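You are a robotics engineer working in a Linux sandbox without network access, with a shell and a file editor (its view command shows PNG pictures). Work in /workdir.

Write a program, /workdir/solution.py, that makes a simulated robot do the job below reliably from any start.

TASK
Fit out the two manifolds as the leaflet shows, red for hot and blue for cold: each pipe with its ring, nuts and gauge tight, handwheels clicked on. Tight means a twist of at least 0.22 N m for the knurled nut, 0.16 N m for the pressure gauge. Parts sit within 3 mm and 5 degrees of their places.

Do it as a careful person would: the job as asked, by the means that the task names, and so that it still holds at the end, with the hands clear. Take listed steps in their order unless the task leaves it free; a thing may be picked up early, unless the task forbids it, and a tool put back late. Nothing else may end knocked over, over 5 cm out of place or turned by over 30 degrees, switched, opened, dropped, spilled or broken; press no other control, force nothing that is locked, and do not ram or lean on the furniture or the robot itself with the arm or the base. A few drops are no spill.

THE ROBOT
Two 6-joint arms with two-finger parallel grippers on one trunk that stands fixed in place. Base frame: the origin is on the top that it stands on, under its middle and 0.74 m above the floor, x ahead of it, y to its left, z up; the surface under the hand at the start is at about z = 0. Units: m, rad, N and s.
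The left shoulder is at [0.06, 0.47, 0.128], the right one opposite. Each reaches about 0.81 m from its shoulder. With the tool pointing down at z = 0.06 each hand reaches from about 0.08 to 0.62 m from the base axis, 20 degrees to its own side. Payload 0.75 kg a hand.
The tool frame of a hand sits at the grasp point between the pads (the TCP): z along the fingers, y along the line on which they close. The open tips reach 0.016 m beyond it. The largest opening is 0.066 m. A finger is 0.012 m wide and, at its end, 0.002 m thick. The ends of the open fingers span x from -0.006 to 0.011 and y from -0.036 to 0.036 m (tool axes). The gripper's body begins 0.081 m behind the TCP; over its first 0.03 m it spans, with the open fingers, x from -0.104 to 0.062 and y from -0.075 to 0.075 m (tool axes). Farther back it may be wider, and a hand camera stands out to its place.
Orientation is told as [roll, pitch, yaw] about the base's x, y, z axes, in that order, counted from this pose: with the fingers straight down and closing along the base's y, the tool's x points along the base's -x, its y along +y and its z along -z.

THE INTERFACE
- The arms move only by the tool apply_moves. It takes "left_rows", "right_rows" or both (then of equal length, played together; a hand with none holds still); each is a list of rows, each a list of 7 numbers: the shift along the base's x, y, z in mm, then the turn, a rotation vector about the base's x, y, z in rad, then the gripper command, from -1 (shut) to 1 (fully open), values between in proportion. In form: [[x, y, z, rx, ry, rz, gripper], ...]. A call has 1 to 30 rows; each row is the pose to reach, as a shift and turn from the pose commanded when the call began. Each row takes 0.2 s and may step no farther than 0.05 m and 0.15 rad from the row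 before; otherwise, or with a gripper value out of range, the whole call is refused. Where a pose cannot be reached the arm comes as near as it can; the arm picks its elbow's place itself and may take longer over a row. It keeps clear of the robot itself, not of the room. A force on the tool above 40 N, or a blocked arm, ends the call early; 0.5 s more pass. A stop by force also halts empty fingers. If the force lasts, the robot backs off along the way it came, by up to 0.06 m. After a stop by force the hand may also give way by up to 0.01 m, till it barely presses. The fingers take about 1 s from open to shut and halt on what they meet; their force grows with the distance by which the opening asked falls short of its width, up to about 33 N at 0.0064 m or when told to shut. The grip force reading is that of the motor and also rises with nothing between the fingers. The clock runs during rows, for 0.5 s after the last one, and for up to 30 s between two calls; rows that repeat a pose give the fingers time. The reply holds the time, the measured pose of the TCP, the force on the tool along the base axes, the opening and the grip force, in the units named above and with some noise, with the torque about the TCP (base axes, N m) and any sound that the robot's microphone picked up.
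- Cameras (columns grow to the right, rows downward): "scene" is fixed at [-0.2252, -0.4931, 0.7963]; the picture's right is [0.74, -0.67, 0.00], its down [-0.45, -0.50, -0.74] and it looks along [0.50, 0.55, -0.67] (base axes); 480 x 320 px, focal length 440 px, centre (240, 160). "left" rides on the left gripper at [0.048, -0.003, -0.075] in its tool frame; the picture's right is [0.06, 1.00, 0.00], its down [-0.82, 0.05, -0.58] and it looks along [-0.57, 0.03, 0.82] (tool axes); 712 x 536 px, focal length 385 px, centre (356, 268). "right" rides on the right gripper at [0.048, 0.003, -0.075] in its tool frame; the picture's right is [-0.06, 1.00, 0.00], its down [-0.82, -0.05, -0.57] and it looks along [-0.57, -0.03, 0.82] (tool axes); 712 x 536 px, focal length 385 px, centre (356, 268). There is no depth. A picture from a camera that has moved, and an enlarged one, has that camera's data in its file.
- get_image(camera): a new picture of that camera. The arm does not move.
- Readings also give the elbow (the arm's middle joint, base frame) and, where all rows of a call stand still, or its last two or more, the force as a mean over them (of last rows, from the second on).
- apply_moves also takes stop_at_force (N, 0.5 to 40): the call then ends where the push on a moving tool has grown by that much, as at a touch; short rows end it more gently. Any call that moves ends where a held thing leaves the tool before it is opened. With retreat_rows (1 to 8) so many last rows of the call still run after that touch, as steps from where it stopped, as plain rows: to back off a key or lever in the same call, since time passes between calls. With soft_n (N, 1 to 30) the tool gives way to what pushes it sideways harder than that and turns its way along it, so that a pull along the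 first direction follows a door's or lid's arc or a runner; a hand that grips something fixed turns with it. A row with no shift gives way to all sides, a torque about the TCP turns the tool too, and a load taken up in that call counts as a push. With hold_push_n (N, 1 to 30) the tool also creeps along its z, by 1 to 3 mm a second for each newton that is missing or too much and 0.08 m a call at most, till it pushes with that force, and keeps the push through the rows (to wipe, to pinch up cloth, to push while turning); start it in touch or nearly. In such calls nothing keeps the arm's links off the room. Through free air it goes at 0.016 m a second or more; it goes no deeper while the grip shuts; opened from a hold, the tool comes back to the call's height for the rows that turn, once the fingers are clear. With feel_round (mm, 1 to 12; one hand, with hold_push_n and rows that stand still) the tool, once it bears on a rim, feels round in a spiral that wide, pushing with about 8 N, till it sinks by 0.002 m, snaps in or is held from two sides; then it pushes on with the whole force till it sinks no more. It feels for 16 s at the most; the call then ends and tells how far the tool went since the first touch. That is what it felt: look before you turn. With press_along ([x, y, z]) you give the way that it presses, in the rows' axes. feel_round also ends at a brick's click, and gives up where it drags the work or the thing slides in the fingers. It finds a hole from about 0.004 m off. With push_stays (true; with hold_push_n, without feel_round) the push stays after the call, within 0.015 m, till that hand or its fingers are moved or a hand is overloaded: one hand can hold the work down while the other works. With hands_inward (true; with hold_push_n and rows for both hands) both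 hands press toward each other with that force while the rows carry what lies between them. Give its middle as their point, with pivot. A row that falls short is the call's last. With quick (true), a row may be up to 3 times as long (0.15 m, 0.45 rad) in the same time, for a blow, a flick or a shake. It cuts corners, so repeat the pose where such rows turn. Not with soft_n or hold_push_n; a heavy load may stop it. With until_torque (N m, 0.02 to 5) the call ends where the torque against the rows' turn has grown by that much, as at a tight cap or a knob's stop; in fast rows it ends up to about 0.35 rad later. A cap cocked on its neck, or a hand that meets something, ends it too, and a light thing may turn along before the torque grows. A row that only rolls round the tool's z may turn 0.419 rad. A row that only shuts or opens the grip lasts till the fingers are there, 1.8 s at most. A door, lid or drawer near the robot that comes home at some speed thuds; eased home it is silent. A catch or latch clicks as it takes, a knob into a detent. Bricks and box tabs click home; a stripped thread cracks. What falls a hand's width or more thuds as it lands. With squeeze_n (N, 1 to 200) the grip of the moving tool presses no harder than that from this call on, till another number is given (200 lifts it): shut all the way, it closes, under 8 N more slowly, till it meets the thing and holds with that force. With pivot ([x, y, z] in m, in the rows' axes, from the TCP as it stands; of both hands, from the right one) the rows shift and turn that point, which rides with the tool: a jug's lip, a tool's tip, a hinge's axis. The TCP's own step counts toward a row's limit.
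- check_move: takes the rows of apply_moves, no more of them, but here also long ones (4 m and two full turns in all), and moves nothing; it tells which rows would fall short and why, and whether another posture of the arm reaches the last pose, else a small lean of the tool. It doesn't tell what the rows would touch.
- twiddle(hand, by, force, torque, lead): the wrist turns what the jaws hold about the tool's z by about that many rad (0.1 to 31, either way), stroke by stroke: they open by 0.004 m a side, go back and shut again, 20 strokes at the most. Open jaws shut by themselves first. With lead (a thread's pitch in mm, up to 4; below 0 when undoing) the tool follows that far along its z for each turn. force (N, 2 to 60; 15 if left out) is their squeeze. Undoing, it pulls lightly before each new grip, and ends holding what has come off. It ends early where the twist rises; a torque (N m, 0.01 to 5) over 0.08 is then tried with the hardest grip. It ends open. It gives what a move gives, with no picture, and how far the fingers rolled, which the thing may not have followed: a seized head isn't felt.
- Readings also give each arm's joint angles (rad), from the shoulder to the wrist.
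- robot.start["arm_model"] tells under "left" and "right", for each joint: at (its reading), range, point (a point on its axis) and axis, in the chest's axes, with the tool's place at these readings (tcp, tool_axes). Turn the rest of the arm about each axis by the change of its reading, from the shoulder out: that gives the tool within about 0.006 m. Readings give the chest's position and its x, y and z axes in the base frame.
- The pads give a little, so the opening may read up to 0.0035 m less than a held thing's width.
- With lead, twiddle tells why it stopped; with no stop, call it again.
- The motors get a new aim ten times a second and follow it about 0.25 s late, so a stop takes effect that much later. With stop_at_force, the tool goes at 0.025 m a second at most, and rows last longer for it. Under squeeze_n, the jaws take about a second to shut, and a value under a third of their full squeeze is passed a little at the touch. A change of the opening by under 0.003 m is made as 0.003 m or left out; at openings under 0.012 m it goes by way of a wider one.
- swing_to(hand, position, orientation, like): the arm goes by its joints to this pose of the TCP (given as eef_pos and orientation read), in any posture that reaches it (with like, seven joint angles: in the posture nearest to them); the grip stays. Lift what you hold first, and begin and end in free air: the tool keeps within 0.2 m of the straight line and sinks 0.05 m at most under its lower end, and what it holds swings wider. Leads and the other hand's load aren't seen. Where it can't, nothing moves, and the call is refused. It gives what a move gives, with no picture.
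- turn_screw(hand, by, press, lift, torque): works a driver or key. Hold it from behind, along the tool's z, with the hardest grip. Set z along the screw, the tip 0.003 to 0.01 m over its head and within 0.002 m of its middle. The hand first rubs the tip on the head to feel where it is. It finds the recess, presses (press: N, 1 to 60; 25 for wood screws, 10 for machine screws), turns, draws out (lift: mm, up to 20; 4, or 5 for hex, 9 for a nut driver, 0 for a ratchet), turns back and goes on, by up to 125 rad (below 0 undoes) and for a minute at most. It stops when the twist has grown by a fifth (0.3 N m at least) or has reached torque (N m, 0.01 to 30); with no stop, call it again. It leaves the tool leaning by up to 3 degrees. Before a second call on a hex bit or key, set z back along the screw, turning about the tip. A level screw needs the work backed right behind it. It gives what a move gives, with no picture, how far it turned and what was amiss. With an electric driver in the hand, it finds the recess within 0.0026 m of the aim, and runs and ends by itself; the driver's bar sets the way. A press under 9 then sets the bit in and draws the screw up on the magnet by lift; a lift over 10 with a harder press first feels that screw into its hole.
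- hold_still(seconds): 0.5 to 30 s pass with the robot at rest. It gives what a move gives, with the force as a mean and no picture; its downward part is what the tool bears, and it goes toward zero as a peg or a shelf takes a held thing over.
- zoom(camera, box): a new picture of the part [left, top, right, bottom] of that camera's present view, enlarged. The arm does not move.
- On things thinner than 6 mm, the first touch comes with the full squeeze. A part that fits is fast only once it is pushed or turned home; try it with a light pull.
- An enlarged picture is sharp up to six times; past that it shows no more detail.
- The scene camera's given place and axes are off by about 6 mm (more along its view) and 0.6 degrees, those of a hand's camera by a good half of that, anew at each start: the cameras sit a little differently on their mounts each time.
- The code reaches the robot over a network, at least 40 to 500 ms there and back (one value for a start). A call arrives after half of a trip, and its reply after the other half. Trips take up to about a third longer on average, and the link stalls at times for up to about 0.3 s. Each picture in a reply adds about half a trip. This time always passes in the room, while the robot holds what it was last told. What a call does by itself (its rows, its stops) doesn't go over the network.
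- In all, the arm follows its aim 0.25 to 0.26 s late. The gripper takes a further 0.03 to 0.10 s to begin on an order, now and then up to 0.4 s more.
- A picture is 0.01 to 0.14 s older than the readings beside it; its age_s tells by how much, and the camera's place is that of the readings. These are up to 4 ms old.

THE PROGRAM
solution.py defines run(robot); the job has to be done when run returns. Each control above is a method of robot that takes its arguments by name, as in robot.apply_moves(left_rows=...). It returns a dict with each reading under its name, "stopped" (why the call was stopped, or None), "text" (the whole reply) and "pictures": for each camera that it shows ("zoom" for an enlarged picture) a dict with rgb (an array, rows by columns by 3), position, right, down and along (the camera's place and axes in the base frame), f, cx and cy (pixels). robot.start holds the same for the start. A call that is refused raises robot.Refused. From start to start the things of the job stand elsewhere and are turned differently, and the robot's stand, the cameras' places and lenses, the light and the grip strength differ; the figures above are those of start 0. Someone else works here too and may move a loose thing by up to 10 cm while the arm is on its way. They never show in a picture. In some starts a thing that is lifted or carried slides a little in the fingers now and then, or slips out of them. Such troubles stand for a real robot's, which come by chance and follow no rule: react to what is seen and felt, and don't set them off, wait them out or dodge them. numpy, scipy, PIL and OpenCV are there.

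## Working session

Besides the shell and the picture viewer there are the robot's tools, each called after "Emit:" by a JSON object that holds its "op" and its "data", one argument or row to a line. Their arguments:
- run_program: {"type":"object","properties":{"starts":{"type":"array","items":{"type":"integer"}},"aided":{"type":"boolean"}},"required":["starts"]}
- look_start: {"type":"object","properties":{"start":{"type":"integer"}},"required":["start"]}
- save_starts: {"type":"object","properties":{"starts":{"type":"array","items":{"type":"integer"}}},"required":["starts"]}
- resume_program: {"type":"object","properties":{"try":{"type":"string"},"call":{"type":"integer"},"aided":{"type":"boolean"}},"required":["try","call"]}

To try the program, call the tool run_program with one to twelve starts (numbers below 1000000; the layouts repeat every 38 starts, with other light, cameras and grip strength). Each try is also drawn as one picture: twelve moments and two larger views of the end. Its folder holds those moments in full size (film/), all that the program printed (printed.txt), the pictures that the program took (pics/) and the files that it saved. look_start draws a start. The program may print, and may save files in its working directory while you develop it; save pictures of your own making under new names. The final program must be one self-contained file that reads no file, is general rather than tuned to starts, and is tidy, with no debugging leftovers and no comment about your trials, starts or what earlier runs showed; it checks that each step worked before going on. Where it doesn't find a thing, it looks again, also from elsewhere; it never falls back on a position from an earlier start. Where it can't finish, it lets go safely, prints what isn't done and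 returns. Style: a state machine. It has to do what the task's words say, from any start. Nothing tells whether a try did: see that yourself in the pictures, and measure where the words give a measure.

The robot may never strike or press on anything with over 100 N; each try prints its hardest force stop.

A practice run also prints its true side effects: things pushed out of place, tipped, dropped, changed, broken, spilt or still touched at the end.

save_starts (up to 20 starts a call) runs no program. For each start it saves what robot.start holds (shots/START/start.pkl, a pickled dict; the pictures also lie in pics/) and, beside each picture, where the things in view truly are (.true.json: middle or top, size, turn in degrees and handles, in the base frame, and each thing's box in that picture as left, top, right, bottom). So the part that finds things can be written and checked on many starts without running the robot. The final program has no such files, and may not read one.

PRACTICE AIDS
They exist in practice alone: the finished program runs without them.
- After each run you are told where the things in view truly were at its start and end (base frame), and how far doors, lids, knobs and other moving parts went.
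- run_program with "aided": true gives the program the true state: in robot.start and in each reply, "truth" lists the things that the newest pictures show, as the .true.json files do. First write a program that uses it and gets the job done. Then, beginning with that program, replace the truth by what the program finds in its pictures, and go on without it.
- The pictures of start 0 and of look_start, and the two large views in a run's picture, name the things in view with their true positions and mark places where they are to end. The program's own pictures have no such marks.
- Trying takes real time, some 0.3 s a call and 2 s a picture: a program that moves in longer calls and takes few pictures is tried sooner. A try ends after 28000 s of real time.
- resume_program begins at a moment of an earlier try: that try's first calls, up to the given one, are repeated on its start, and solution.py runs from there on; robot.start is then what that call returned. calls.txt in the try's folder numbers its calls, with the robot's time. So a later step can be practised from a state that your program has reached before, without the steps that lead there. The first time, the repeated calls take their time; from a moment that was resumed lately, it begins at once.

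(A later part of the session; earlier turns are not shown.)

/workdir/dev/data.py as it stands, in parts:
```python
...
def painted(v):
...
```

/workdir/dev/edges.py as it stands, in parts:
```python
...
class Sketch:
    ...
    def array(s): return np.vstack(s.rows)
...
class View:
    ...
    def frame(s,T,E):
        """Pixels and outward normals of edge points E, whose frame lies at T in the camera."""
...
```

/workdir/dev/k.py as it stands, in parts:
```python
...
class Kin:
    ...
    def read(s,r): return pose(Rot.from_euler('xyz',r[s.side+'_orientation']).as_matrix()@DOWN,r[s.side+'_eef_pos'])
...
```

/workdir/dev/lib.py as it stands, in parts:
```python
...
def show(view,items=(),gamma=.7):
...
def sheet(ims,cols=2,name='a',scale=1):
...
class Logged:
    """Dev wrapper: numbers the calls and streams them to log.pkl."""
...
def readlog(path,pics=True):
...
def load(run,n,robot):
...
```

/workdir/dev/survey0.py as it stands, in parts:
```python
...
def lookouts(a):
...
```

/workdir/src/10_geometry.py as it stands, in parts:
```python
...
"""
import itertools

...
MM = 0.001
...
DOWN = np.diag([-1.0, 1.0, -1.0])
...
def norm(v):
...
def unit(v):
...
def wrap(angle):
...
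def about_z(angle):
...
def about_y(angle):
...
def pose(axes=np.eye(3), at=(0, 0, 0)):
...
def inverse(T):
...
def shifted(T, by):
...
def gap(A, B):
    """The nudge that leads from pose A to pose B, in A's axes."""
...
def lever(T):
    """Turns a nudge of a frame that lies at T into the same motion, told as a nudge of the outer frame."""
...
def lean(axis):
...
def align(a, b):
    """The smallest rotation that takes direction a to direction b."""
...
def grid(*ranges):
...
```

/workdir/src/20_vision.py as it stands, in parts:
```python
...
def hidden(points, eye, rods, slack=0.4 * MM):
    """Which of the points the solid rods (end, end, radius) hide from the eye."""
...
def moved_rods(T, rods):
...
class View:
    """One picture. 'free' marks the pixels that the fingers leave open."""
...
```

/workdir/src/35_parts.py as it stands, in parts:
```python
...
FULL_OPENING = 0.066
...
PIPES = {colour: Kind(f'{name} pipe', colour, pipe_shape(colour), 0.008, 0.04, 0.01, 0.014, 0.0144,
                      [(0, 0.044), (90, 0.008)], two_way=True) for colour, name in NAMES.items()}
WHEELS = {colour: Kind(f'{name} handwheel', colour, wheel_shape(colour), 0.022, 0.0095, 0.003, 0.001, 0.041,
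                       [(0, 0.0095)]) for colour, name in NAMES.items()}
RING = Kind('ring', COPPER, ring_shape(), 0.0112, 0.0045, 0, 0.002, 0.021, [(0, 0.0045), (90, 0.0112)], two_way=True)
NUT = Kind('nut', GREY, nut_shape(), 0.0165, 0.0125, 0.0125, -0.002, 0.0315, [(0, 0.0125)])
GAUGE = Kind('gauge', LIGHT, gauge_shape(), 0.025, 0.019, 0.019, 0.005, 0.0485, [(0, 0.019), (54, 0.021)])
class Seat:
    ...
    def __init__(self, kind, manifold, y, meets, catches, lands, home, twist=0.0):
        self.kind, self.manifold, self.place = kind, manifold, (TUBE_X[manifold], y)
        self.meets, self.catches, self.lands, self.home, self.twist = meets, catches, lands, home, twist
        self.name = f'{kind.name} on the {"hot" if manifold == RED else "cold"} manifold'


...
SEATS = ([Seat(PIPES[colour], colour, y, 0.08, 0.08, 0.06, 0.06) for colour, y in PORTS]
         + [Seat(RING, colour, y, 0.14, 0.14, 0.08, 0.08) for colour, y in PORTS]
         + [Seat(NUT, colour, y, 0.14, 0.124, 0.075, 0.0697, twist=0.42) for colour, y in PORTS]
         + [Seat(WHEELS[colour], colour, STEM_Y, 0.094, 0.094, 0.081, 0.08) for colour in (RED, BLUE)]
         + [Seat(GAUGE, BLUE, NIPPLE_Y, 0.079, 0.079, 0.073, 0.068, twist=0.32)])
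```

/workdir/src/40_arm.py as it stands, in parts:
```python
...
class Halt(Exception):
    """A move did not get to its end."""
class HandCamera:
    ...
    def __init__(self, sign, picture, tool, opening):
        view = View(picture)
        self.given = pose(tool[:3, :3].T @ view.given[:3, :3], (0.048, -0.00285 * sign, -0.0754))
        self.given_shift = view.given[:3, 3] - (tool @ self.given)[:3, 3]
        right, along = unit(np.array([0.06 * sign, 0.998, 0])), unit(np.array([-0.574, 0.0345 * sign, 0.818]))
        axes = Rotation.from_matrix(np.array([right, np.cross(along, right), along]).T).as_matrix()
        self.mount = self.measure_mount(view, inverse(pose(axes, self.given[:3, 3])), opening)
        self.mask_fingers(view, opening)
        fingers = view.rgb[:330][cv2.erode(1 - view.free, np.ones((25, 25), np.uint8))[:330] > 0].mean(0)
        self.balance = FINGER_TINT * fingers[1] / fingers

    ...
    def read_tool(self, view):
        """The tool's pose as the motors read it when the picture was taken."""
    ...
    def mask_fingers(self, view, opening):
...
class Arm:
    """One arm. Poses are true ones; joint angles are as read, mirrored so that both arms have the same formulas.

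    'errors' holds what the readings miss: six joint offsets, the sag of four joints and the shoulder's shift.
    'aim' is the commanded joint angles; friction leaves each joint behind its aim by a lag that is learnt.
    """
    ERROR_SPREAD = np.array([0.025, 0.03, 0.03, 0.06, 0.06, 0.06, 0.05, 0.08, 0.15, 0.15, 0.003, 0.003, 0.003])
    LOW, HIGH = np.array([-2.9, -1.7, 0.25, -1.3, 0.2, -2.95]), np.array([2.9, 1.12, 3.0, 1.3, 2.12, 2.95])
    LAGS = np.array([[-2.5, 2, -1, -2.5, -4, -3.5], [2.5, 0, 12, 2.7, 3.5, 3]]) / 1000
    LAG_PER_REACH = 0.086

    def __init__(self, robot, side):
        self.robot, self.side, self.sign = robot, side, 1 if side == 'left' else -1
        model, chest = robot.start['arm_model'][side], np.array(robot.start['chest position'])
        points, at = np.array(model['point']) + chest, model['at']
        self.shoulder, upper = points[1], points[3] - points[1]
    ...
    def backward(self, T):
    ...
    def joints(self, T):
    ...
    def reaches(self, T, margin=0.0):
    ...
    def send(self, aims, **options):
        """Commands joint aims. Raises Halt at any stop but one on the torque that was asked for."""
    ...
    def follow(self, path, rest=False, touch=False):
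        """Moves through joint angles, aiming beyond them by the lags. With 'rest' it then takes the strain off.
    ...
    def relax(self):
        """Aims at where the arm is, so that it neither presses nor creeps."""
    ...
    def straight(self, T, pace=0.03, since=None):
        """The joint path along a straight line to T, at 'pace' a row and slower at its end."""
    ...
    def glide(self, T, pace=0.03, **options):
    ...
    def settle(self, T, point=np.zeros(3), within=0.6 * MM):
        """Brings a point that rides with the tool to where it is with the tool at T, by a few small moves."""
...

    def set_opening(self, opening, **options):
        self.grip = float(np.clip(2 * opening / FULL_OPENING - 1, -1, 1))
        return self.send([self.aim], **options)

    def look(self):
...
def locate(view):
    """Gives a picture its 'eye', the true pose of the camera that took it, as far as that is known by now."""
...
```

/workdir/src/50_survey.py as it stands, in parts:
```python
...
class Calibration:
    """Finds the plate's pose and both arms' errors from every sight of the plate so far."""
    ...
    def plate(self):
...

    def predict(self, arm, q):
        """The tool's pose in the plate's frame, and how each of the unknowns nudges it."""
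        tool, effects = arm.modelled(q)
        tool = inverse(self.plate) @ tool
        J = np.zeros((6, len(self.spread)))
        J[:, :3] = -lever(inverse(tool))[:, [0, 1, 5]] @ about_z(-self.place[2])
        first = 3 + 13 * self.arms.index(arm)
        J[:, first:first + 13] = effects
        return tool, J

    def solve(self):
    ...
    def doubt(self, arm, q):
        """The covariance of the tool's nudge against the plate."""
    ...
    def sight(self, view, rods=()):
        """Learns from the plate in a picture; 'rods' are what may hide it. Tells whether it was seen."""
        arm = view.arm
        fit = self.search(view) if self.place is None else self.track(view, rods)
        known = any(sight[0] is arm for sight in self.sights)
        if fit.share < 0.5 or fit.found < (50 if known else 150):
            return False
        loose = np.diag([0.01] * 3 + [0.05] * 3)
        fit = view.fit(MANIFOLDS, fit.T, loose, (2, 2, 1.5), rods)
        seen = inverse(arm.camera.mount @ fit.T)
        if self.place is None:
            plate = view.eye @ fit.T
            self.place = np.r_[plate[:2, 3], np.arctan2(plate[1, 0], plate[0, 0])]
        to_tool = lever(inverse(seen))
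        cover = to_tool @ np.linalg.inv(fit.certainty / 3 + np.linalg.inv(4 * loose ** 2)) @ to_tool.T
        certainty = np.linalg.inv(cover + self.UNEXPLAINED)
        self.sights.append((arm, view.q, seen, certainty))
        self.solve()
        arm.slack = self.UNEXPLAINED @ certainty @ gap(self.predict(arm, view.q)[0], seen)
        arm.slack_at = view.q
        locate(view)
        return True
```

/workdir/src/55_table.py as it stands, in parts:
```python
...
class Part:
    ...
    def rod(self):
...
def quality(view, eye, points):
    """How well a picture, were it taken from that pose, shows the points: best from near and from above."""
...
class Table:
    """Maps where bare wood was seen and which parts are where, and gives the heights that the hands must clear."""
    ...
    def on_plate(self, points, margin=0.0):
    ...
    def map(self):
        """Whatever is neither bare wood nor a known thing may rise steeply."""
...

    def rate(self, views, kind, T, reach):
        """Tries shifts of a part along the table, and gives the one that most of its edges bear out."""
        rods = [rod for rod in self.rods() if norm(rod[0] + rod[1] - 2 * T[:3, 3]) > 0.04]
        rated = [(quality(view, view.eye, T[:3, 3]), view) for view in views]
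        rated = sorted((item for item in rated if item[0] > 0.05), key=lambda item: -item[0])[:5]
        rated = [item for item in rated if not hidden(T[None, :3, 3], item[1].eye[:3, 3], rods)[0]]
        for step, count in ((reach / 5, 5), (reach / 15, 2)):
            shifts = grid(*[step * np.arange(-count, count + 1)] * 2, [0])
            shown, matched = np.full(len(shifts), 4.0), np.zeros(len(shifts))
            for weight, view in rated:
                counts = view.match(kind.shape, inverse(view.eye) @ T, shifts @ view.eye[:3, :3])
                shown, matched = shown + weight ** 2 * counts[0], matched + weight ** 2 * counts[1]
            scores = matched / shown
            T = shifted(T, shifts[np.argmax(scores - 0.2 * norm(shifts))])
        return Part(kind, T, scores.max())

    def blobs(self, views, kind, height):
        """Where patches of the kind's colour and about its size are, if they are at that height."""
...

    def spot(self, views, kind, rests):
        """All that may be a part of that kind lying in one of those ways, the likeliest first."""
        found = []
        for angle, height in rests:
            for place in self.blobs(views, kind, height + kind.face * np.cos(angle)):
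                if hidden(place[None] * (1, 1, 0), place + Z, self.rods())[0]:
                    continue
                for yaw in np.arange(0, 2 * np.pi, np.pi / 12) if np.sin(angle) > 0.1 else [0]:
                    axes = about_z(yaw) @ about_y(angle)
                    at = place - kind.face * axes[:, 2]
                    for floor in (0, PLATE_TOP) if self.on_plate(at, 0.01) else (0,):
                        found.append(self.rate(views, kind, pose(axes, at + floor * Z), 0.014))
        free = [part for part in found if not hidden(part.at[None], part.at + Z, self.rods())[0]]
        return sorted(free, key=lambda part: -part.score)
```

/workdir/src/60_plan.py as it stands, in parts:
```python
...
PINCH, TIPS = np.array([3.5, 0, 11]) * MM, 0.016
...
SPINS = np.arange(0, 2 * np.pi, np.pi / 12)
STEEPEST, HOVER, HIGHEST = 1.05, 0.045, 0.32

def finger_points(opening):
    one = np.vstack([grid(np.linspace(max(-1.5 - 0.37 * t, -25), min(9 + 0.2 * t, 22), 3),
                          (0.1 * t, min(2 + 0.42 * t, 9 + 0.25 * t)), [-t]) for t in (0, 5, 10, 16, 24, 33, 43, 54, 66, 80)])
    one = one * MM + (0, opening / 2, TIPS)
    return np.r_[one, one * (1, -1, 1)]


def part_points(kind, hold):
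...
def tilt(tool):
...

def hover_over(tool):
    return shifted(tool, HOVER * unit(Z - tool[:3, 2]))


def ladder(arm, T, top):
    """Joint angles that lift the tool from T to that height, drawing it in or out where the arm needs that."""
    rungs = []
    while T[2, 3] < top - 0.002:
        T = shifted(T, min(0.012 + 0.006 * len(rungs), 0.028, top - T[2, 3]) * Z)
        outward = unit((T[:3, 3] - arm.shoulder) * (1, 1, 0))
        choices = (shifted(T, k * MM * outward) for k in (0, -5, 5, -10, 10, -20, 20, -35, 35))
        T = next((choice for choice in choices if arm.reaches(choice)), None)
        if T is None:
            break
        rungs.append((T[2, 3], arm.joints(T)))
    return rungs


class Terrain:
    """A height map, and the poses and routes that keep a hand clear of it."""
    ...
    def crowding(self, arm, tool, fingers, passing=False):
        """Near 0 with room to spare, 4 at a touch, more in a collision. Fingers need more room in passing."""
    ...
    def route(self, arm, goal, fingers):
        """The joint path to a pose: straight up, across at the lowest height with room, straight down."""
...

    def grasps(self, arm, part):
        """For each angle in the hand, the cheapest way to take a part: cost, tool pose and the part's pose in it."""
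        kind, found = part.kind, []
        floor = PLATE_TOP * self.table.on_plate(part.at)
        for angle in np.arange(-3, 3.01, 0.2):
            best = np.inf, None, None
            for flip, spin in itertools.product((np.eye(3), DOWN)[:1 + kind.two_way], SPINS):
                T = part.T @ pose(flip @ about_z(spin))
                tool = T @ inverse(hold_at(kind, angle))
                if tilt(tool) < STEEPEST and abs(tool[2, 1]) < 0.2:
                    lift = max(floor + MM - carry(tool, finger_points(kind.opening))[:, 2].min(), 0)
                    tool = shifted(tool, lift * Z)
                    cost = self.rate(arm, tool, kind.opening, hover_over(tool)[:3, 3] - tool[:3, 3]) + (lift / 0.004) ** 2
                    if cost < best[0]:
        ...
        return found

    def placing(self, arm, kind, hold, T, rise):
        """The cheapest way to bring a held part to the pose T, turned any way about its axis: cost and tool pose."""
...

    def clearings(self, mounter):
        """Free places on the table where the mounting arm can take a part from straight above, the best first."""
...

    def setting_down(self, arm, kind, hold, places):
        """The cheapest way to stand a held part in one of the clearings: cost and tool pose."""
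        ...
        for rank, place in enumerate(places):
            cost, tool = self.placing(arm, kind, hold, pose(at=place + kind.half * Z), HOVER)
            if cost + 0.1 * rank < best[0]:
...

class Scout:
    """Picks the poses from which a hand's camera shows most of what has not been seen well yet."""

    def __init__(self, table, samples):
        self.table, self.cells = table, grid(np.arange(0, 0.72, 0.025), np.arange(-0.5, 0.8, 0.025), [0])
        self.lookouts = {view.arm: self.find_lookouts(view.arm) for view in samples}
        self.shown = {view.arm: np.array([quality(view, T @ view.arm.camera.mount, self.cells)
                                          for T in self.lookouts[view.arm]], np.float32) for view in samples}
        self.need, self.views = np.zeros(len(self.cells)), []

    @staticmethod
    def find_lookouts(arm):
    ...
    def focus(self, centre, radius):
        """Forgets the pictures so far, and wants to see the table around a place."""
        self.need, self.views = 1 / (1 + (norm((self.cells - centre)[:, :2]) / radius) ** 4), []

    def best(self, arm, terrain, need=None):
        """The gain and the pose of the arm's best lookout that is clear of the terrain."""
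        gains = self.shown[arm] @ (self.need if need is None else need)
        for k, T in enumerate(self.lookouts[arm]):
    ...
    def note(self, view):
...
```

```bash
cd /workdir && python3 - <<'E'
def sub(path,old,new,count=1):
    s=open(path).read();assert old in s,(path,old);open(path,'w').write(s.replace(old,new,count))
sub('src/40_arm.py',"0.2, -2.95]), np.array([2.9, 1.12, 3.0, 1.3, 2.12, 2.95])","0.2, -2.92]), np.array([2.9, 1.12, 3.0, 1.3, 2.12, 2.92])")
sub('src/40_arm.py','''    def set_opening(self, opening, **options):
        self.grip = float(np.clip(2 * opening / FULL_OPENING - 1, -1, 1))
        return self.send([self.aim], **options)
''','''    def ask_opening(self, opening):
        """The fingers go there during the next move."""
        self.grip = float(np.clip(2 * opening / FULL_OPENING - 1, -1, 1))

    def open(self, opening):
        self.ask_opening(opening)
        self.send([self.aim])

    def shut(self, squeeze=200):
        self.ask_opening(0)
        self.send([self.aim], squeeze_n=squeeze)
''')
sub('src/50_survey.py','''        known = any(sight[0] is arm for sight in self.sights)
        if fit.share < 0.5 or fit.found < (50 if known else 150):''','''        if fit.share < 0.5 or fit.found < (50 if self.count(arm) else 150):''')
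sub('src/50_survey.py','''        certainty = np.linalg.inv(cover + self.UNEXPLAINED)
''','''        miss = gap(self.predict(arm, view.q)[0], seen)
        if self.count(arm) > 3 and miss @ np.linalg.solve(cover + self.doubt(arm, view.q), miss) > 100:
            return False
        certainty = np.linalg.inv(cover + self.UNEXPLAINED)
''')
sub('src/50_survey.py','''    def predict(self''','''    def count(self, arm):
        return sum(sight[0] is arm for sight in self.sights)

    def predict(self''')
s=open('src/55_table.py').read()
s=s[:s.index('    def spot(self')]+'''    def spot(self, fresh, views, kind, rests):
        """All in the fresh views that may be a part of that kind lying in one of those ways, the likeliest first."""
        found = []
        for angle, height in rests:
            for place in self.blobs(fresh, kind, height + kind.face * np.cos(angle)):
                if hidden(place[None] * (1, 1, 0), place + Z, self.rods())[0]:
                    continue
                for yaw in np.arange(0, np.pi * (2 - kind.two_way), np.pi / 12) if np.sin(angle) > 0.1 else [0]:
                    axes = about_z(yaw) @ about_y(angle)
                    at = place - kind.face * axes[:, 2]
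                    for floor in (0, PLATE_TOP) if self.on_plate(at, 0.01) else (0,):
                        found.append(self.rate(views, kind, pose(axes, at + floor * Z), 0.014))
        free = [part for part in found if not hidden(part.at[None], part.at + Z, self.rods())[0]]
        return sorted(free, key=lambda part: -part.score)

    def examine(self, view, part, reach):
        """Fits a part in a close picture, within 'reach' of where it is thought to be."""
        rough = self.rate([view], part.kind, part.T, reach)
        upright = lean(part.axis) < 0.1
        sway = 0.01 if upright else 0.15
        spread = np.diag([2 * MM, 2 * MM, 1.5 * MM, sway, sway, 0])
        rods = [rod for rod in self.rods(part) if norm(rod[0] + rod[1] - 2 * part.at) > 0.03]
        fit = view.fit(part.kind.shape, inverse(view.eye) @ rough.T, spread, (6, 5, 4, 3, 2, 2),
                       moved_rods(inverse(rough.T), rods))
        T = view.eye @ fit.T
        axes = np.eye(3) if upright else about_z(np.arctan2(T[1, 2], T[0, 2])) @ about_y(lean(T[:3, 2]))
        return Part(part.kind, pose(axes, T[:3, 3]), (rough.score + fit.share) / 2)


'''
open('src/55_table.py','w').write(s)
s=open('src/60_plan.py').read()
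a=s.index('    def rate(self');b=s.index('    def grasps(self')
s=s[:a]+'''    def rate(self, arm, tool, opening, above):
        """The cost of working at a pose that is reached from the pose 'above'."""
        if tilt(tool) > STEEPEST or not (arm.reaches(tool, 0.06) and arm.reaches(above, 0.02)):
            return np.inf
        roll, fingers = abs(arm.backward(tool)[5]), finger_points(opening)
        return (max(self.crowding(arm, T, fingers) for T in (tool, above))
                + 0.8 * tilt(tool) ** 2 + 0.03 * roll ** 2 + 3 * max(roll - 2.5, 0))

'''+s[b:]
s=s.replace("hover_over(tool)[:3, 3] - tool[:3, 3]) + (lift / 0.004) ** 2","hover_over(tool)) + (lift / 0.004) ** 2\n                    cost += sum(3 for other in failed if norm(gap(tool, other) * (30, 30, 30, 1, 1, 1)) < 0.5)")
s=s.replace("def grasps(self, arm, part):","def grasps(self, arm, part, failed):")
a=s.index('    def placing(self');b=s.index('    def clearings(self')
s=s[:a]+'''    def placing(self, arm, kind, hold, foot, rise, aside=0.0):
        """The cheapest way to bring a held part down upright with its foot at a place: cost and tool pose."""
        tools = [pose(about_z(spin), foot + kind.half * Z) @ inverse(hold) for spin in SPINS]
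        return min(((self.rate(arm, tool, kind.opening, raised(tool, rise, aside)), tool) for tool in tools),
                   key=lambda item: item[0])

'''+s[b:]
s=s.replace("self.placing(arm, kind, hold, pose(at=place + kind.half * Z), HOVER)","self.placing(arm, kind, hold, place, HOVER)")
s=s.replace('''def ladder(arm''','''def raised(tool, rise, aside=0.0):
    """The pose so much higher, and so far aside that the hand's camera looks past a held part."""
    return shifted(tool, rise * Z - aside * unit(tool[:3, 0] * (1, 1, 0)))


def ladder(arm''')
s=s.replace('''def finger_points(opening):''','''@functools.lru_cache(32)
def finger_points(opening):''')
open('src/60_plan.py','w').write(s)
sub('src/10_geometry.py','import itertools','import functools\nimport itertools')
sub('src/35_parts.py',"""        self.name = f'{kind.name} on""","""        self.on_pipe, self.clicks = kind in (RING, NUT), kind in WHEELS.values()
        self.rise, self.aside = meets - lands + 0.015, (kind.radius + 0.016) * self.on_pipe
        self.name = f'{kind.name} on""")
E
cat > src/70_job.py <<'E'
# ---------------------------------------------------------------- the state machine

class Job:
    """Each state is a method that does one step, checks it, and returns the next state."""
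    MOST_SETBACKS, MOST_VIEWS, RELAY_COST, TOO_COSTLY = 14, 30, 2.5, 25
    STROKE, PAD_MIDDLE = 2.72, 3.5 * MM

    def __init__(self, robot):
        self.robot, self.arms = robot, [Arm(robot, side) for side in ('left', 'right')]
        self.arm = self.mounter = self.arms[0]
        self.calibration = Calibration(self.arms)
        self.table = Table(self.calibration)
        self.scout = Scout(self.table, self.arms)
        self.seats, self.undone, self.decoys = list(SEATS), [], []
        self.part = self.hold = self.goal = self.terrain = self.entry = None
        self.start_seat()

    def run(self, state):
        retries = {self.approach: self.choose, self.grasp: self.choose, self.aim: self.carry, self.insert: self.carry,
                   self.set_down: self.carry, self.release: self.check, self.tighten: self.screw, self.finish: None}
        while state:
            try:
                state = state()
            except (Halt, self.robot.Refused):
                state = self.recover(retries.get(state, state))

    # -- helpers

    @property
    def seat(self):
        return self.seats[0]

    def start_seat(self):
        self.setbacks, self.misses, self.failed, self.fastened = 0, 0, [], False

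    def on_seat(self, height):
        return carry(self.calibration.plate, (*self.seat.place, height))

    def missing(self, kind):
        return sum(seat.kind is kind for seat in self.seats) - sum(part.kind is kind for part in self.table.loose)

    def holding(self):
        return abs(self.arm.opening - self.part.kind.width) < 0.004

    def held_point(self, height):
        """A point on the held part's axis, so far above its foot, in the tool's frame."""
        return carry(self.hold, (height - self.part.kind.half) * Z)

    def travel(self, goal, opening=None):
        """Takes the hand, with what it holds, to a pose."""
        arm = self.arm
        fingers = finger_points(round(max(arm.opening, opening or 0), 3))
        if self.hold is not None:
            fingers = np.r_[fingers, part_points(self.part.kind, self.hold)]
        path = Terrain(self.table).route(arm, goal, fingers)
        if opening is not None:
            arm.ask_opening(opening)
        arm.follow(path, rest=True)
        if self.hold is not None and not self.holding():
            raise Halt('the part is gone')

    def lift(self, height):
        """Raises the hand straight up until its tips are at that height."""
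        rungs = ladder(self.arm, self.arm.tool(), height + TIPS)
        if rungs:
            self.arm.follow([q for _, q in rungs], rest=True)

    def use(self, arm):
        if arm is not self.arm:
            self.travel(parking(self.arm))
            self.arm = arm

    def look(self):
        """Takes a picture with the hand in use, and learns from the plate if it shows."""
        view, rods = self.arm.look(), []
        if self.calibration.place is not None:
            parts = self.table.loose + self.table.mounted
            if self.hold is not None:
                parts = parts + [Part(self.part.kind, self.arm.tool() @ self.hold)]
            rods = moved_rods(inverse(self.calibration.plate), [part.rod() for part in parts])
        self.calibration.sight(view, rods)
        return view

    def look_out(self, arms):
        """Takes the most telling picture that one of these arms can; an arm must first see the plate."""
        terrain, choices = Terrain(self.table), []
        for arm in arms:
            need = self.table.on_plate(self.scout.cells) * 1.0 if self.calibration.count(arm) < 2 else self.scout.need
            gain, lookout = self.scout.best(arm, terrain, need)
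            choices.append((gain * (1.4 if arm is self.arm else 1), arm, lookout))
        _, arm, lookout = max(choices, key=lambda choice: choice[0])
        self.use(arm)
        self.travel(lookout, FULL_OPENING)
        self.scout.note(self.look())

    def upright(self, roll, tips, x):
        """The tool straight down over the seat: its wrist rolled so, its tips at that height, the seat's axis at x."""
        at = self.on_seat(tips + TIPS)
        toward = at - self.arm.shoulder
        axes = about_z(np.arctan2(toward[1], toward[0])) @ DOWN
        axes = axes @ about_z(roll - self.arm.joints(pose(axes, at))[5])
        return pose(axes, at - x * axes[:, 0])

    def seating(self, terrain, hold):
        seat = self.seat
        return terrain.placing(self.mounter, seat.kind, hold, self.on_seat(seat.lands), seat.rise, seat.aside)

    # -- states that find things

    def find_plate(self):
        other = self.arms[1]
        other.follow([other.joints(parking(other))], rest=True)
        for yaw, y in itertools.product((0, -0.9, 0.9), (0.2, 0.32, 0.1)):
            self.arm.follow([self.arm.joints(pose(about_z(yaw) @ DOWN, (0.24, y, 0.3)))], rest=True)
            view = self.look()
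            if self.calibration.place is not None:
                self.scout.focus(self.calibration.plate[:3, 3], 0.42)
                self.scout.note(view)
                return self.survey
        return self.finish

    def survey(self):
        for arm, count in zip(self.arms, (7, 4)):
            while sum(view.arm is arm for view in self.scout.views) < count:
                self.look_out([arm])
        return self.search

    def search(self):
        """Looks on for the parts whose places aren't known, and takes less sure finds as it goes on."""
        table, scout = self.table, self.scout
        for _ in range(2):
            self.look_out(self.arms)
        views = [locate(view) for view in scout.views]
        fresh, scout.used = views[scout.used:], len(views)
        for view in fresh:
            table.survey(view)
        table.map()
        scout.rounds += 1
        least = max(0.65 - 0.05 * scout.rounds, 0.45)
        for kind in dict.fromkeys(seat.kind for seat in self.seats):
            for rests in (kind.rests[:1], kind.rests[1:]):
                for part in table.spot(views if rests[:1] == kind.rests[:1] else fresh, views, kind,
                                       rests) if self.missing(kind) > 0 else []:
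                    known = table.loose + [decoy for decoy in self.decoys if decoy.kind is kind]
                    if part.score > least and self.missing(kind) > 0 and all(norm(part.at - o.at) > 0.015 for o in known):
                        table.loose.append(part)
        table.map()
        wanted = any(self.missing(seat.kind) > 0 for seat in self.seats)
        if any(part.kind is self.seat.kind for part in table.loose) and (not wanted or scout.rounds > 3):
            return self.choose
        return self.search if len(views) < self.MOST_VIEWS else self.skip

    def lost(self, place):
        self.setbacks += 1
        self.scout.focus(place, 0.14)
        return self.search

    # -- states that fetch a part

    def choose(self):
        """Plans which part to take for the next seat, with which hand and how."""
        if not self.seats:
            return self.finish
        if self.setbacks > self.MOST_SETBACKS:
            return self.skip
        kind = self.seat.kind
        parts = [part for part in self.table.loose if part.kind is kind]
        if not parts:
            self.scout.focus(self.calibration.plate[:3, 3], 0.42)
            return self.search
        at_seat, choices = Terrain(self.table, spare=self.on_seat(0)), []
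        clearings = at_seat.clearings(self.mounter)
        for part in parts:
            terrain = Terrain(self.table, but=part)
            choices += [(cost + 1 - part.score, part, arm, tool, hold)
                        for arm in self.arms for cost, tool, hold in terrain.grasps(arm, part, self.failed)]
        best = self.TOO_COSTLY, None
        for cost, part, arm, tool, hold in sorted(choices, key=lambda choice: choice[0]):
            if arm is self.mounter and cost < best[0]:
                best = min(best, (cost + self.seating(at_seat, hold)[0] + 2 * tilt(hold) ** 2, (part, arm, tool)),
                           key=lambda item: item[0])
            if cost + self.RELAY_COST < best[0]:
                best = min(best, (cost + self.RELAY_COST + at_seat.setting_down(arm, kind, hold, clearings)[0],
                                  (part, arm, tool)), key=lambda item: item[0])
        if best[1] is None:
            return self.skip
        self.part, arm, self.goal = best[1]
        self.use(arm)
        return self.approach

    def approach(self):
        """Looks at the part from just above it."""
        part = self.part
        self.travel(hover_over(self.goal), part.kind.opening)
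        found = self.table.examine(self.look(), part, 0.015)
        if found.score < 0.4:
            self.table.loose.remove(part)
            if part.score < 0.6:
                self.decoys.append(part)
            return self.lost(part.at)
        change = gap(part.T, found.T)
        self.goal = found.T @ inverse(part.T) @ self.goal
        part.T, part.score = found.T, max(part.score, found.score)
        if norm(change[:3]) > 0.007 or norm(change[3:]) > 0.15:
            self.setbacks += 1
            return self.choose
        return self.grasp

    def grasp(self):
        arm, part = self.arm, self.part
        self.failed.append(self.goal)
        arm.glide(self.goal, 0.012, touch=True)
        if norm(gap(arm.tool(), self.goal)[:3]) > 1.2 * MM:
            arm.glide(self.goal, touch=True)
        if norm(gap(arm.tool(), self.goal)[:3]) > 5 * MM:
            raise Halt('something is in the way')
        arm.relax()
        arm.shut()
        if not self.holding():
            arm.open(part.kind.opening)
            raise Halt('the fingers missed')
        self.failed.pop()
        hold = inverse(arm.tool()) @ part.T
        if part.kind.two_way and hold[2, 2] > 0 or lean(part.axis) > 0.1 and self.flipped(hold):
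            hold = hold @ pose(DOWN)
        axis = unit(hold[:3, 2] * (1, 0, 1))
        self.hold = pose(align(hold[:3, 2], axis) @ hold[:3, :3], hold[:3, 3] * (1, 0, 1))
        self.table.loose.remove(part)
        return self.carry

    def flipped(self, hold):
        return False

    def carry(self):
        """Decides whether the held part can go to its seat as it is held, or must first be stood on the table."""
        terrain = Terrain(self.table, spare=self.on_seat(0))
        direct, self.goal = self.seating(terrain, self.hold) if self.arm is self.mounter else (np.inf, None)
        direct += 2 * tilt(self.hold) ** 2
        if direct > self.RELAY_COST:
            cost, tool = terrain.setting_down(self.arm, self.part.kind, self.hold, terrain.clearings(self.mounter))
            if cost + self.RELAY_COST + 1 < direct:
                self.goal = tool
                return self.set_down
        return self.aim if direct < np.inf else self.skip

    def refit_hold(self, view):
        """Finds how the part sits in the fingers now. Tells whether that is about as it was thought to."""
        shape, before = self.part.kind.shape, self.hold
        spread = lever(inverse(before)) @ lever(pose(at=PINCH)) @ np.diag([3 * MM, 0.3 * MM, 3 * MM, 0.01, 0.1, 0])
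        fit = view.fit(shape, inverse(self.arm.camera.mount) @ before, spread, (12, 10, 8, 6, 4, 3, 2, 2))
        if fit.share > 0.4:
            self.hold = self.arm.camera.mount @ fit.T
        change = gap(before, self.hold)
        return norm(change[:3]) < 0.005 and norm(change[3:5]) < 0.12

    def set_down(self):
        """Stands the held part in a clearing, from where the mounting arm can take it well."""
        arm, kind = self.arm, self.part.kind
        place = (self.goal @ self.hold)[:3, 3]
        self.travel(raised(self.goal, HOVER))
        if not self.refit_hold(self.look()):
            self.setbacks += 1
            return self.carry
        axes = align((self.goal @ self.hold)[:3, 2], Z) @ self.goal[:3, :3]
        tool = pose(axes, place - axes @ self.hold[:3, 3])
        arm.follow(arm.straight(raised(tool, 0.008), 0.012))
        arm.glide(raised(tool, -1.5 * MM), 0.004, touch=True)
        arm.relax()
        place = (arm.tool() @ self.hold)[:3, 3]
        self.hold = None
        self.table.loose.append(Part(kind, pose(at=(*place[:2], kind.half))))
        arm.open(kind.opening)
        self.setbacks += 1
        return self.choose

    # -- states that mount it

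    def aim(self):
        """Looks at the held part and at its seat from close by."""
        seat = self.seat
        self.travel(raised(self.goal, seat.rise, seat.aside))
        view = self.look()
        if not self.holding():
            raise Halt('the part is gone')
        if not self.refit_hold(view):
            self.setbacks += 1
            return self.carry
        self.entry = self.on_seat(seat.meets)
        if seat.on_pipe:
            pipe, T = PIPES[seat.manifold], pose(at=self.on_seat(0.1))
            spread = lever(pose(at=-0.035 * Z)) @ np.diag([0.4 * MM, 0.4 * MM, 0.5 * MM, 0.03, 0.03, 0])
            rods = [Part(seat.kind, self.arm.tool() @ self.hold).rod(), (self.on_seat(0), self.on_seat(0.09), 0.012)]
            fit = view.fit(pipe.shape, inverse(view.eye) @ T, spread, (12, 10, 8, 6, 4, 3, 2, 2), moved_rods(inverse(T), rods))
            if fit.share < 0.4:
                raise Halt('the pipe does not show')
            self.entry = carry(view.eye @ fit.T, pipe.half * Z)
        return self.insert

    def insert(self):
        """Lowers the part onto its seat, and feels whether it goes in. Each new try is a little to the side."""
        arm, seat = self.arm, self.seat
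        guide = self.held_point(seat.meets - seat.catches)
        axes = align((self.goal @ self.hold)[:3, 2], Z) @ self.goal[:3, :3]
        entry = self.entry + 0.8 * MM * np.sqrt(max(self.misses - 1, 0)) * about_z(2.4 * self.misses)[:, 0]
        end = self.on_seat(seat.lands + seat.meets - seat.catches)

        def at(foot):
            share = (seat.catches - foot) / (seat.catches - seat.lands)
            point = entry + np.clip(share, 0, 1) * (end - entry) * (1, 1, 0) + (foot - seat.catches) * Z
            return pose(axes, point - axes @ guide)

        def reached(foot):
            return carry(arm.tool(), guide)[2] < carry(at(foot), guide)[2]

        arm.follow(arm.straight(at(seat.meets + 0.012), 0.015))
        arm.glide(at(seat.catches + 0.004), 0.008, touch=seat.catches < seat.meets)
        arm.settle(at(seat.catches + 0.003), guide)
        arm.glide(at(max(seat.catches - 0.007, seat.lands - 0.002)), 0.003, touch=True)
        if reached(seat.catches - 0.0028):
            for _ in range(2):
                if not reached(seat.lands + 0.001):
                    arm.glide(at(seat.lands - 0.002), 0.008, touch=True)
            if reached(seat.lands + 0.003) and self.holding():
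                return self.release
        self.misses += 1
        raise Halt('the part did not go in')

    def release(self):
        self.arm.relax()
        self.hold = None
        self.arm.open(self.seat.kind.opening)
        return self.screw if self.seat.twist else self.press if self.seat.clicks else self.check

    def screw(self):
        """Runs the part down its thread with a light grip, stroke by stroke, until it turns harder."""
        arm, seat = self.arm, self.seat
        opening, tips = min(seat.kind.width + 0.012, FULL_OPENING), seat.home + seat.kind.half - 0.002 + 0.009 * (seat.kind is GAUGE)
        arm.ask_opening(opening)
        arm.glide(self.upright(arm.q[5], tips, 0), 0.01, rest=True)
        for _ in range(7):
            arm.roll(-self.STROKE)
            arm.glide(self.upright(-self.STROKE, tips, 0.5 * MM))
            arm.settle(self.upright(-self.STROKE, tips, 0.5 * MM), within=MM)
            arm.relax()
            arm.shut(squeeze=12)
            if not self.holding():
                arm.open(opening)
                return self.check
            stopped = arm.roll(self.STROKE, until_torque=0.12)['stopped']
            arm.relax()
            arm.open(opening)
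            if stopped:
                self.goal = self.upright(arm.q[5] - np.pi * (arm.q[5] > 2), tips, self.PAD_MIDDLE)
                return self.tighten
        raise Halt('the thread does not take')

    def tighten(self):
        """Twists with the full grip, in small steps, until the wrist reads the torque that is wanted."""
        arm, seat = self.arm, self.seat
        opening = arm.opening
        arm.roll(arm.joints(self.goal)[5])
        arm.glide(self.goal)
        arm.settle(self.goal, within=MM)
        arm.relax()
        arm.shut()
        start, twists = arm.q[5], [0, 0]
        while min(twists[-2:]) < seat.twist and arm.q[5] - start < 0.4 and len(twists) < 60:
            arm.roll(arm.aim[5] + max(seat.twist - twists[-1], 0) / 15 + 0.004)
            twists.append(arm.twist)
        self.fastened = np.sort(twists)[-3:].mean() > 0.8 * seat.twist
        arm.relax()
        arm.open(opening)
        if not self.fastened:
            raise Halt('it is not tight')
        return self.check

    def press(self):
        """Presses on the handwheel's hub with shut fingertips until it clicks."""
        arm, seat = self.arm, self.seat
        top = seat.lands + 2 * seat.kind.half
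        self.lift(top + 0.012)
        arm.shut()
        roll = arm.q[5]
        arm.glide(self.upright(roll, top + 0.006, self.PAD_MIDDLE), 0.01)
        arm.settle(self.upright(roll, top + 0.003, self.PAD_MIDDLE), within=MM)
        for depth in np.arange(0.004, 0.026, 0.0025):
            self.fastened = 'snap' in arm.glide(self.upright(roll, top - depth, self.PAD_MIDDLE), touch=True)['text']
            if self.fastened or arm.push > 35:
                break
        self.lift(top + 0.02)
        if not self.fastened:
            raise Halt('there was no click')
        return self.check

    def check(self):
        """Looks whether the part sits on its seat."""
        seat, kind = self.seat, self.seat.kind
        part = Part(kind, pose(at=self.on_seat((seat.home if self.fastened else seat.lands) + kind.half)))
        for roll in (self.arm.q[5], wrap(self.arm.q[5] + 2)):
            tips = max(part.at[2] + kind.half + 0.03, seat.meets + 0.012)
            self.travel(self.upright(np.clip(roll, -2.6, 2.6), tips, -0.012), FULL_OPENING)
            if self.table.examine(self.look(), part, 0.003).score > 0.3:
                break
        else:
            return self.lost(part.at)
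        if not self.fastened and (seat.twist or seat.clicks):
            return self.screw if seat.twist else self.press
        self.table.mounted.append(part)
        self.seats.pop(0)
        self.start_seat()
        return self.choose

    # -- states for when things go wrong, and the end

    def recover(self, retry):
        """Backs off after a halt, and goes on with the state 'retry' unless the part was dropped."""
        arm = self.arm
        self.setbacks += 1
        place = arm.tool()[:3, 3]
        try:
            arm.relax()
            if self.hold is None and arm.grip < -0.9:
                arm.open(min(arm.opening + 0.012, FULL_OPENING))
            self.lift(place[2] + 0.03)
        except (Halt, self.robot.Refused):
            self.setbacks += 1
        if retry and self.setbacks > self.MOST_SETBACKS + 4:
            return self.finish if self.calibration.place is None or retry == self.skip else self.skip
        if self.hold is not None and not self.holding():
            self.hold = None
            over_seat = arm is self.mounter and norm((place - self.on_seat(0))[:2]) < 0.02
            return self.check if over_seat else self.lost(place)
        return retry

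    def skip(self):
        """Gives up the present seat and those that build on it."""
        if self.hold is not None:
            return self.finish
        self.undone += [seat for seat in self.seats if seat.place == self.seat.place]
        self.seats = [seat for seat in self.seats if seat not in self.undone]
        self.start_seat()
        return self.choose

    def finish(self):
        for seat in self.undone + self.seats:
            print('Not done:', seat.name)
        if self.calibration.place is not None:
            self.travel(parking(self.arm))
        return None


def run(robot):
    job = Job(robot)
    job.run(job.find_plate)
E
python3 - <<'E'
def sub(path,old,new,count=1):
    s=open(path).read();assert old in s,(path,old);open(path,'w').write(s.replace(old,new,count))
P='/workdir/src/60_plan.py'
sub(P,'''    def __init__(self, table, samples):
        self.table, self.cells = table, grid(np.arange(0, 0.72, 0.025), np.arange(-0.5, 0.8, 0.025), [0])
        self.lookouts = {view.arm: self.find_lookouts(view.arm) for view in samples}
        self.shown = {view.arm: np.array([quality(view, T @ view.arm.camera.mount, self.cells)
                                          for T in self.lookouts[view.arm]], np.float32) for view in samples}
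        self.need, self.views = np.zeros(len(self.cells)), []
''','''    def __init__(self, table, arms):
        self.table, self.cells = table, grid(np.arange(0, 0.72, 0.025), np.arange(-0.5, 0.8, 0.025), [0])
        self.lookouts = {arm: self.find_lookouts(arm) for arm in arms}
        self.shown = {arm: np.array([quality(arm.camera.sample, T @ arm.camera.mount, self.cells)
                                     for T in self.lookouts[arm]], np.float32) for arm in arms}
        self.focus(np.zeros(3), 1)
''')
sub(P,"""        self.need, self.views = 1 / (1 + (norm((self.cells - centre)[:, :2]) / radius) ** 4), []
""","""        self.need = 1 / (1 + (norm((self.cells - centre)[:, :2]) / radius) ** 4)
        self.views, self.used, self.rounds = [], 0, 0
""")
sub(P,"def best(self, arm, terrain, need=None):","def best(self, arm, terrain, need):")
sub(P,"(self.need if need is None else need)","need")
sub(P,"def hover_over(tool):",'''def parking(arm):
    return pose(DOWN, arm.shoulder * (1, 1, 0) + (0.28, -0.03 * arm.sign, 0.3))


def hover_over(tool):''')
sub('/workdir/src/40_arm.py',"""        self.mask_fingers(view, opening)
        fingers =""","""        self.mask_fingers(view, opening)
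        self.sample = view
        fingers =""")
sub('/workdir/src/70_job.py',"""        if part.kind.two_way and hold[2, 2] > 0 or lean(part.axis) > 0.1 and self.flipped(hold):
            hold = hold @ pose(DOWN)
""","""        if part.kind.two_way and hold[2, 2] > 0:
            hold = hold @ pose(DOWN)
""")
sub('/workdir/src/70_job.py',"""    def flipped(self, hold):
        return False

""","")
E
cat > dev/drive.py <<'E'
"""Dev driver: runs the Job with a log, a trace file (with truth, if aided) and saved states."""
import lib
from lib import *
import traceback,gzip,resource
NAME={'pipe':'pipe stub','ring':'copper ring','nut':'knurled nut','handwheel':'valve handwheel','gauge':'pressure gauge'}
SHARED={id(o):f's{i}' for i,o in enumerate(list(SEATS)+[RING,NUT,GAUGE,*PIPES.values(),*WHEELS.values()])}
UNSHARED={f's{i}':o for i,o in enumerate(list(SEATS)+[RING,NUT,GAUGE,*PIPES.values(),*WHEELS.values()])}
def f1(v,k=1000): return '['+' '.join('%.1f'%(x*k) for x in np.ravel(v))+']'
class Tr:
    f=None;job=None;robot=None;Y=None
    @classmethod
    def say(c,*a):
        if c.f: print(*a,file=c.f,flush=True)
    @classmethod
    def W(c):
        """true base frame -> my frame"""
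        return c.job.calibration.plate@pose(at=(-.315,.225-c.Y,0))
    @classmethod
    def truth(c,kind,at):
        tr=getattr(c.robot,'truth',None) or []
        if c.Y is None or not tr: return ''
        ts=[(carry(c.W(),t['centre'])-at,t) for t in tr if t['name']==NAME[kind.name.split()[-1]]]
        if not ts: return 'T:none'
        d,t=min(ts,key=lambda x:norm(x[0]));return f"T-me {f1(d)} tilt {t['tilt']}"
class P(pickle.Pickler):
    def persistent_id(s,o):
        if isinstance(o,(Logged,Replay)): return 'robot'
        if id(o) in SHARED: return SHARED[id(o)]
        if o is Tr.job.table.cells: return 'cells'
        if o is Tr.job.scout.shown: return 'shown'
def savejob(job,state):
    os.makedirs('states',exist_ok=True);views=job.scout.views
    if state not in ('search',): job.scout.views=[]
    smp=[a.camera.sample for a in job.arms]
    for a in job.arms: a.camera.sample=None
    with gzip.open(f'states/{job.robot.n:04d}_{state}.pkl','wb',1) as f: P(f).dump((job,Tr.Y))
    job.scout.views=views
    for a,s in zip(job.arms,smp): a.camera.sample=s
def loadjob(run,n,robot):
    path=sorted(glob.glob(f'/workdir/runs/{run}/states/{n:04d}_*.pkl'),key=os.path.getmtime)[-1]
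    class U(pickle.Unpickler):
        def persistent_load(s,i):
            if i=='robot': return robot
            if i=='cells': return grid(*(Table.CORNER[k]+Table.CELL*np.arange(Table.SIZE[k]) for k in (0,1)),[0])
            return UNSHARED.get(i)
    job,Tr.Y=U(gzip.open(path)).load()
    start=pickle.load(open(f'/workdir/runs/{run}/first.pkl','rb'))
    for a in job.arms:
        v=View(start['pictures'][a.side]);a.camera.mask_fingers(v,.066);a.camera.sample=v
    job.scout.shown=Scout(job.table,job.arms).shown;Tr.job=job;job.first=start
    return job,path.split('/')[-1][5:-4]
STATES='find_plate survey search choose approach grasp carry set_down aim insert release screw tighten press check skip finish'.split()
def wrapstate(name):
    fn=getattr(Job,name)
    def w(s):
        r=s.robot;t0=time.process_time()
        if Tr.Y is None:
            ys=[t['centre'][1] for t in getattr(r,'truth',None) or [] if t['name']=='pipe stub' and abs(t['centre'][2]-.044)<.002]
            if ys: Tr.Y=min((.315,.365,.415,.465),key=lambda y:abs(y-np.median(ys)))
        if Tr.f and name in ('choose','search','carry','screw','press') and isinstance(r,Logged): savejob(s,name)
        Tr.say(f"{r.n} t{r.last['time']:.0f} {name.upper()} {s.arm.side[0]} {s.seats[0].name if s.seats and name=='choose' else ''}")
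        try: nxt=fn(s)
        except Halt as e: Tr.say(f'   !! HALT {r.n} {e}');Tr.events.append(f'{r.n}:{name}:{str(e)[:60]}');raise
        except r.Refused as e: Tr.say(f'   !! REFUSED {r.n} {e}');Tr.events.append(f'{r.n}:{name}:REFUSED {str(e)[:80]}');raise
        Tr.cpu[name]=Tr.cpu.get(name,0)+time.process_time()-t0
        a=s.arm
        if name=='search':
            for p in s.table.loose: 
                if not hasattr(p,'told'): p.told=1;Tr.say(f'   found {p.kind.name} {f1(p.at)} lean {lean(p.axis):.1f} s {p.score:.2f}')
        if name=='choose' and nxt==s.approach: Tr.say(f'   {a.side} {f1(s.part.at)} tilt {tilt(s.goal):.2f} q {f1(a.backward(s.goal),1)} crowd {Terrain(s.table,but=s.part).crowding(a,s.goal,finger_points(s.part.kind.opening)):.1f}')
        if name=='grasp': Tr.say(f'   miss {f1(gap(s.goal,a.tool())[:3])} w {a.opening} hold {f1(s.hold[:3,3])}')
        if name=='aim' and nxt==s.insert: Tr.say(f'   entry {f1(s.entry-s.on_seat(s.seat.meets))} slack {f1(a.slack[:3])} tilt {tilt(s.goal):.2f} q5 {a.q[5]:.1f}')
        if name=='insert': Tr.say(f'   foot {f1(carry(a.tool(),s.held_point(0))-s.on_seat(s.seat.lands))} F {a.push}')
        if nxt and nxt.__name__ in ('search','skip') and name not in('survey',): Tr.events.append(f'{r.n}:{name}>{nxt.__name__}')
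        return nxt
    w.__name__=name;setattr(Job,name,w)
Tr.events=[];Tr.cpu={}
for _n in STATES: wrapstate(_n)
_ex=Table.examine
def examine(s,view,part,*a,**k):
    p=_ex(s,view,part,*a,**k);Tr.say(f'   examine {Tr.robot.n} {part.kind.name} s {p.score:.2f} moved {f1(p.at-part.at)} {Tr.truth(p.kind,p.at)}');return p
Table.examine=examine
_rh=Job.refit_hold
def refit_hold(s,view):
    b=s.hold;Tr.fits=[];ok=_rh(s,view);g=gap(b,s.hold)
    Tr.say(f"   hold {Tr.robot.n} share {max(f.share for f in Tr.fits):.2f} shift {f1(s.hold[:3,3]-b[:3,3])} turn {norm(g[3:5])*57.3:.1f} {Tr.truth(s.part.kind,(s.arm.tool()@s.hold)[:3,3])}");return ok
Job.refit_hold=refit_hold
_fit=View.fit;Tr.fits=[]
def fit(s,*a,**k):
    f=_fit(s,*a,**k);Tr.fits=Tr.fits[-20:]+[f];return f
View.fit=fit
_si=Calibration.sight
def sight(s,view,*a):
    ok=_si(s,view,*a);f=Tr.fits[-1]
    if not ok and f.found>40: Tr.say(f'   nosight {Tr.robot.n} {f.found} {f.share:.2f}')
    return ok
Calibration.sight=sight
_roll=Arm.roll
def roll(s,angle,**k):
    r=_roll(s,angle,**k)
    if k: Tr.say(f'   stroke to {s.q[5]:.2f} w {s.opening} off {f1(s.tool()[:3,3]-Tr.job.on_seat(0))}')
    elif s.grip<-.9: Tr.f and print(f' {s.twist:.2f}',end='',file=Tr.f)
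    return r
Arm.roll=roll
def drive(robot,resume=None,until=None):
    robot=Logged(robot,resume[1] if resume else 0);Tr.robot=robot;Tr.f=open('trace.txt','w')
    try:
        if resume: job,state=loadjob(*resume[:2],robot);state=resume[2] if len(resume)>2 else state;first=job.__dict__.pop('first')
        else: job=Tr.job=Job(robot);state='find_plate';first=robot.start
        pickle.dump({'pictures':{k:first['pictures'][k] for k in('left','right')}},open('first.pkl','wb'))
        if until: job.seats=job.seats[:until] if isinstance(until,int) else [s for s in job.seats if until(s)]
        job.run(getattr(job,state))
    except Exception: traceback.print_exc();Tr.say(traceback.format_exc())
    print('t',robot.last['time'],'calls',robot.n,'events',' | '.join(Tr.events)[:900])
    Tr.say('cpu',{k:round(v) for k,v in Tr.cpu.items()},'MB',resource.getrusage(0).ru_maxrss//1024)
E
cat > solution.py <<'E'
import sys;sys.path.insert(0,'/workdir/dev')
from drive import drive
def run(robot): drive(robot)
E
cd dev && python3 - <<'E'
from drive import *
import types
log=list(readlog('/workdir/runs/021_start1/log.pkl'))
class R: start=log[0][3];Refused=Exception
t0=time.time();job=Job(R);print('init',time.time()-t0,[len(v) for v in job.scout.lookouts.values()])
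n,name,kw,rep=[l for l in log if l[1]=='get_image'][0]
a=job.arm;v=View(rep['pictures']['left'],a.camera.balance);a.camera.mask_fingers(v,.0659);v.arm=a;v.q=a.backward(a.camera.read_tool(v));locate(v)
t0=time.time();f=job.calibration.search(v);print(f.found,f.share,time.time()-t0)
sheet([show(v,[(MANIFOLDS,f.T)]),__import__('data').painted(v)])
E
```

```text
init 0.4126753807067871 [315, 315]
132 0.2986425339366516 0.6891891956329346
```

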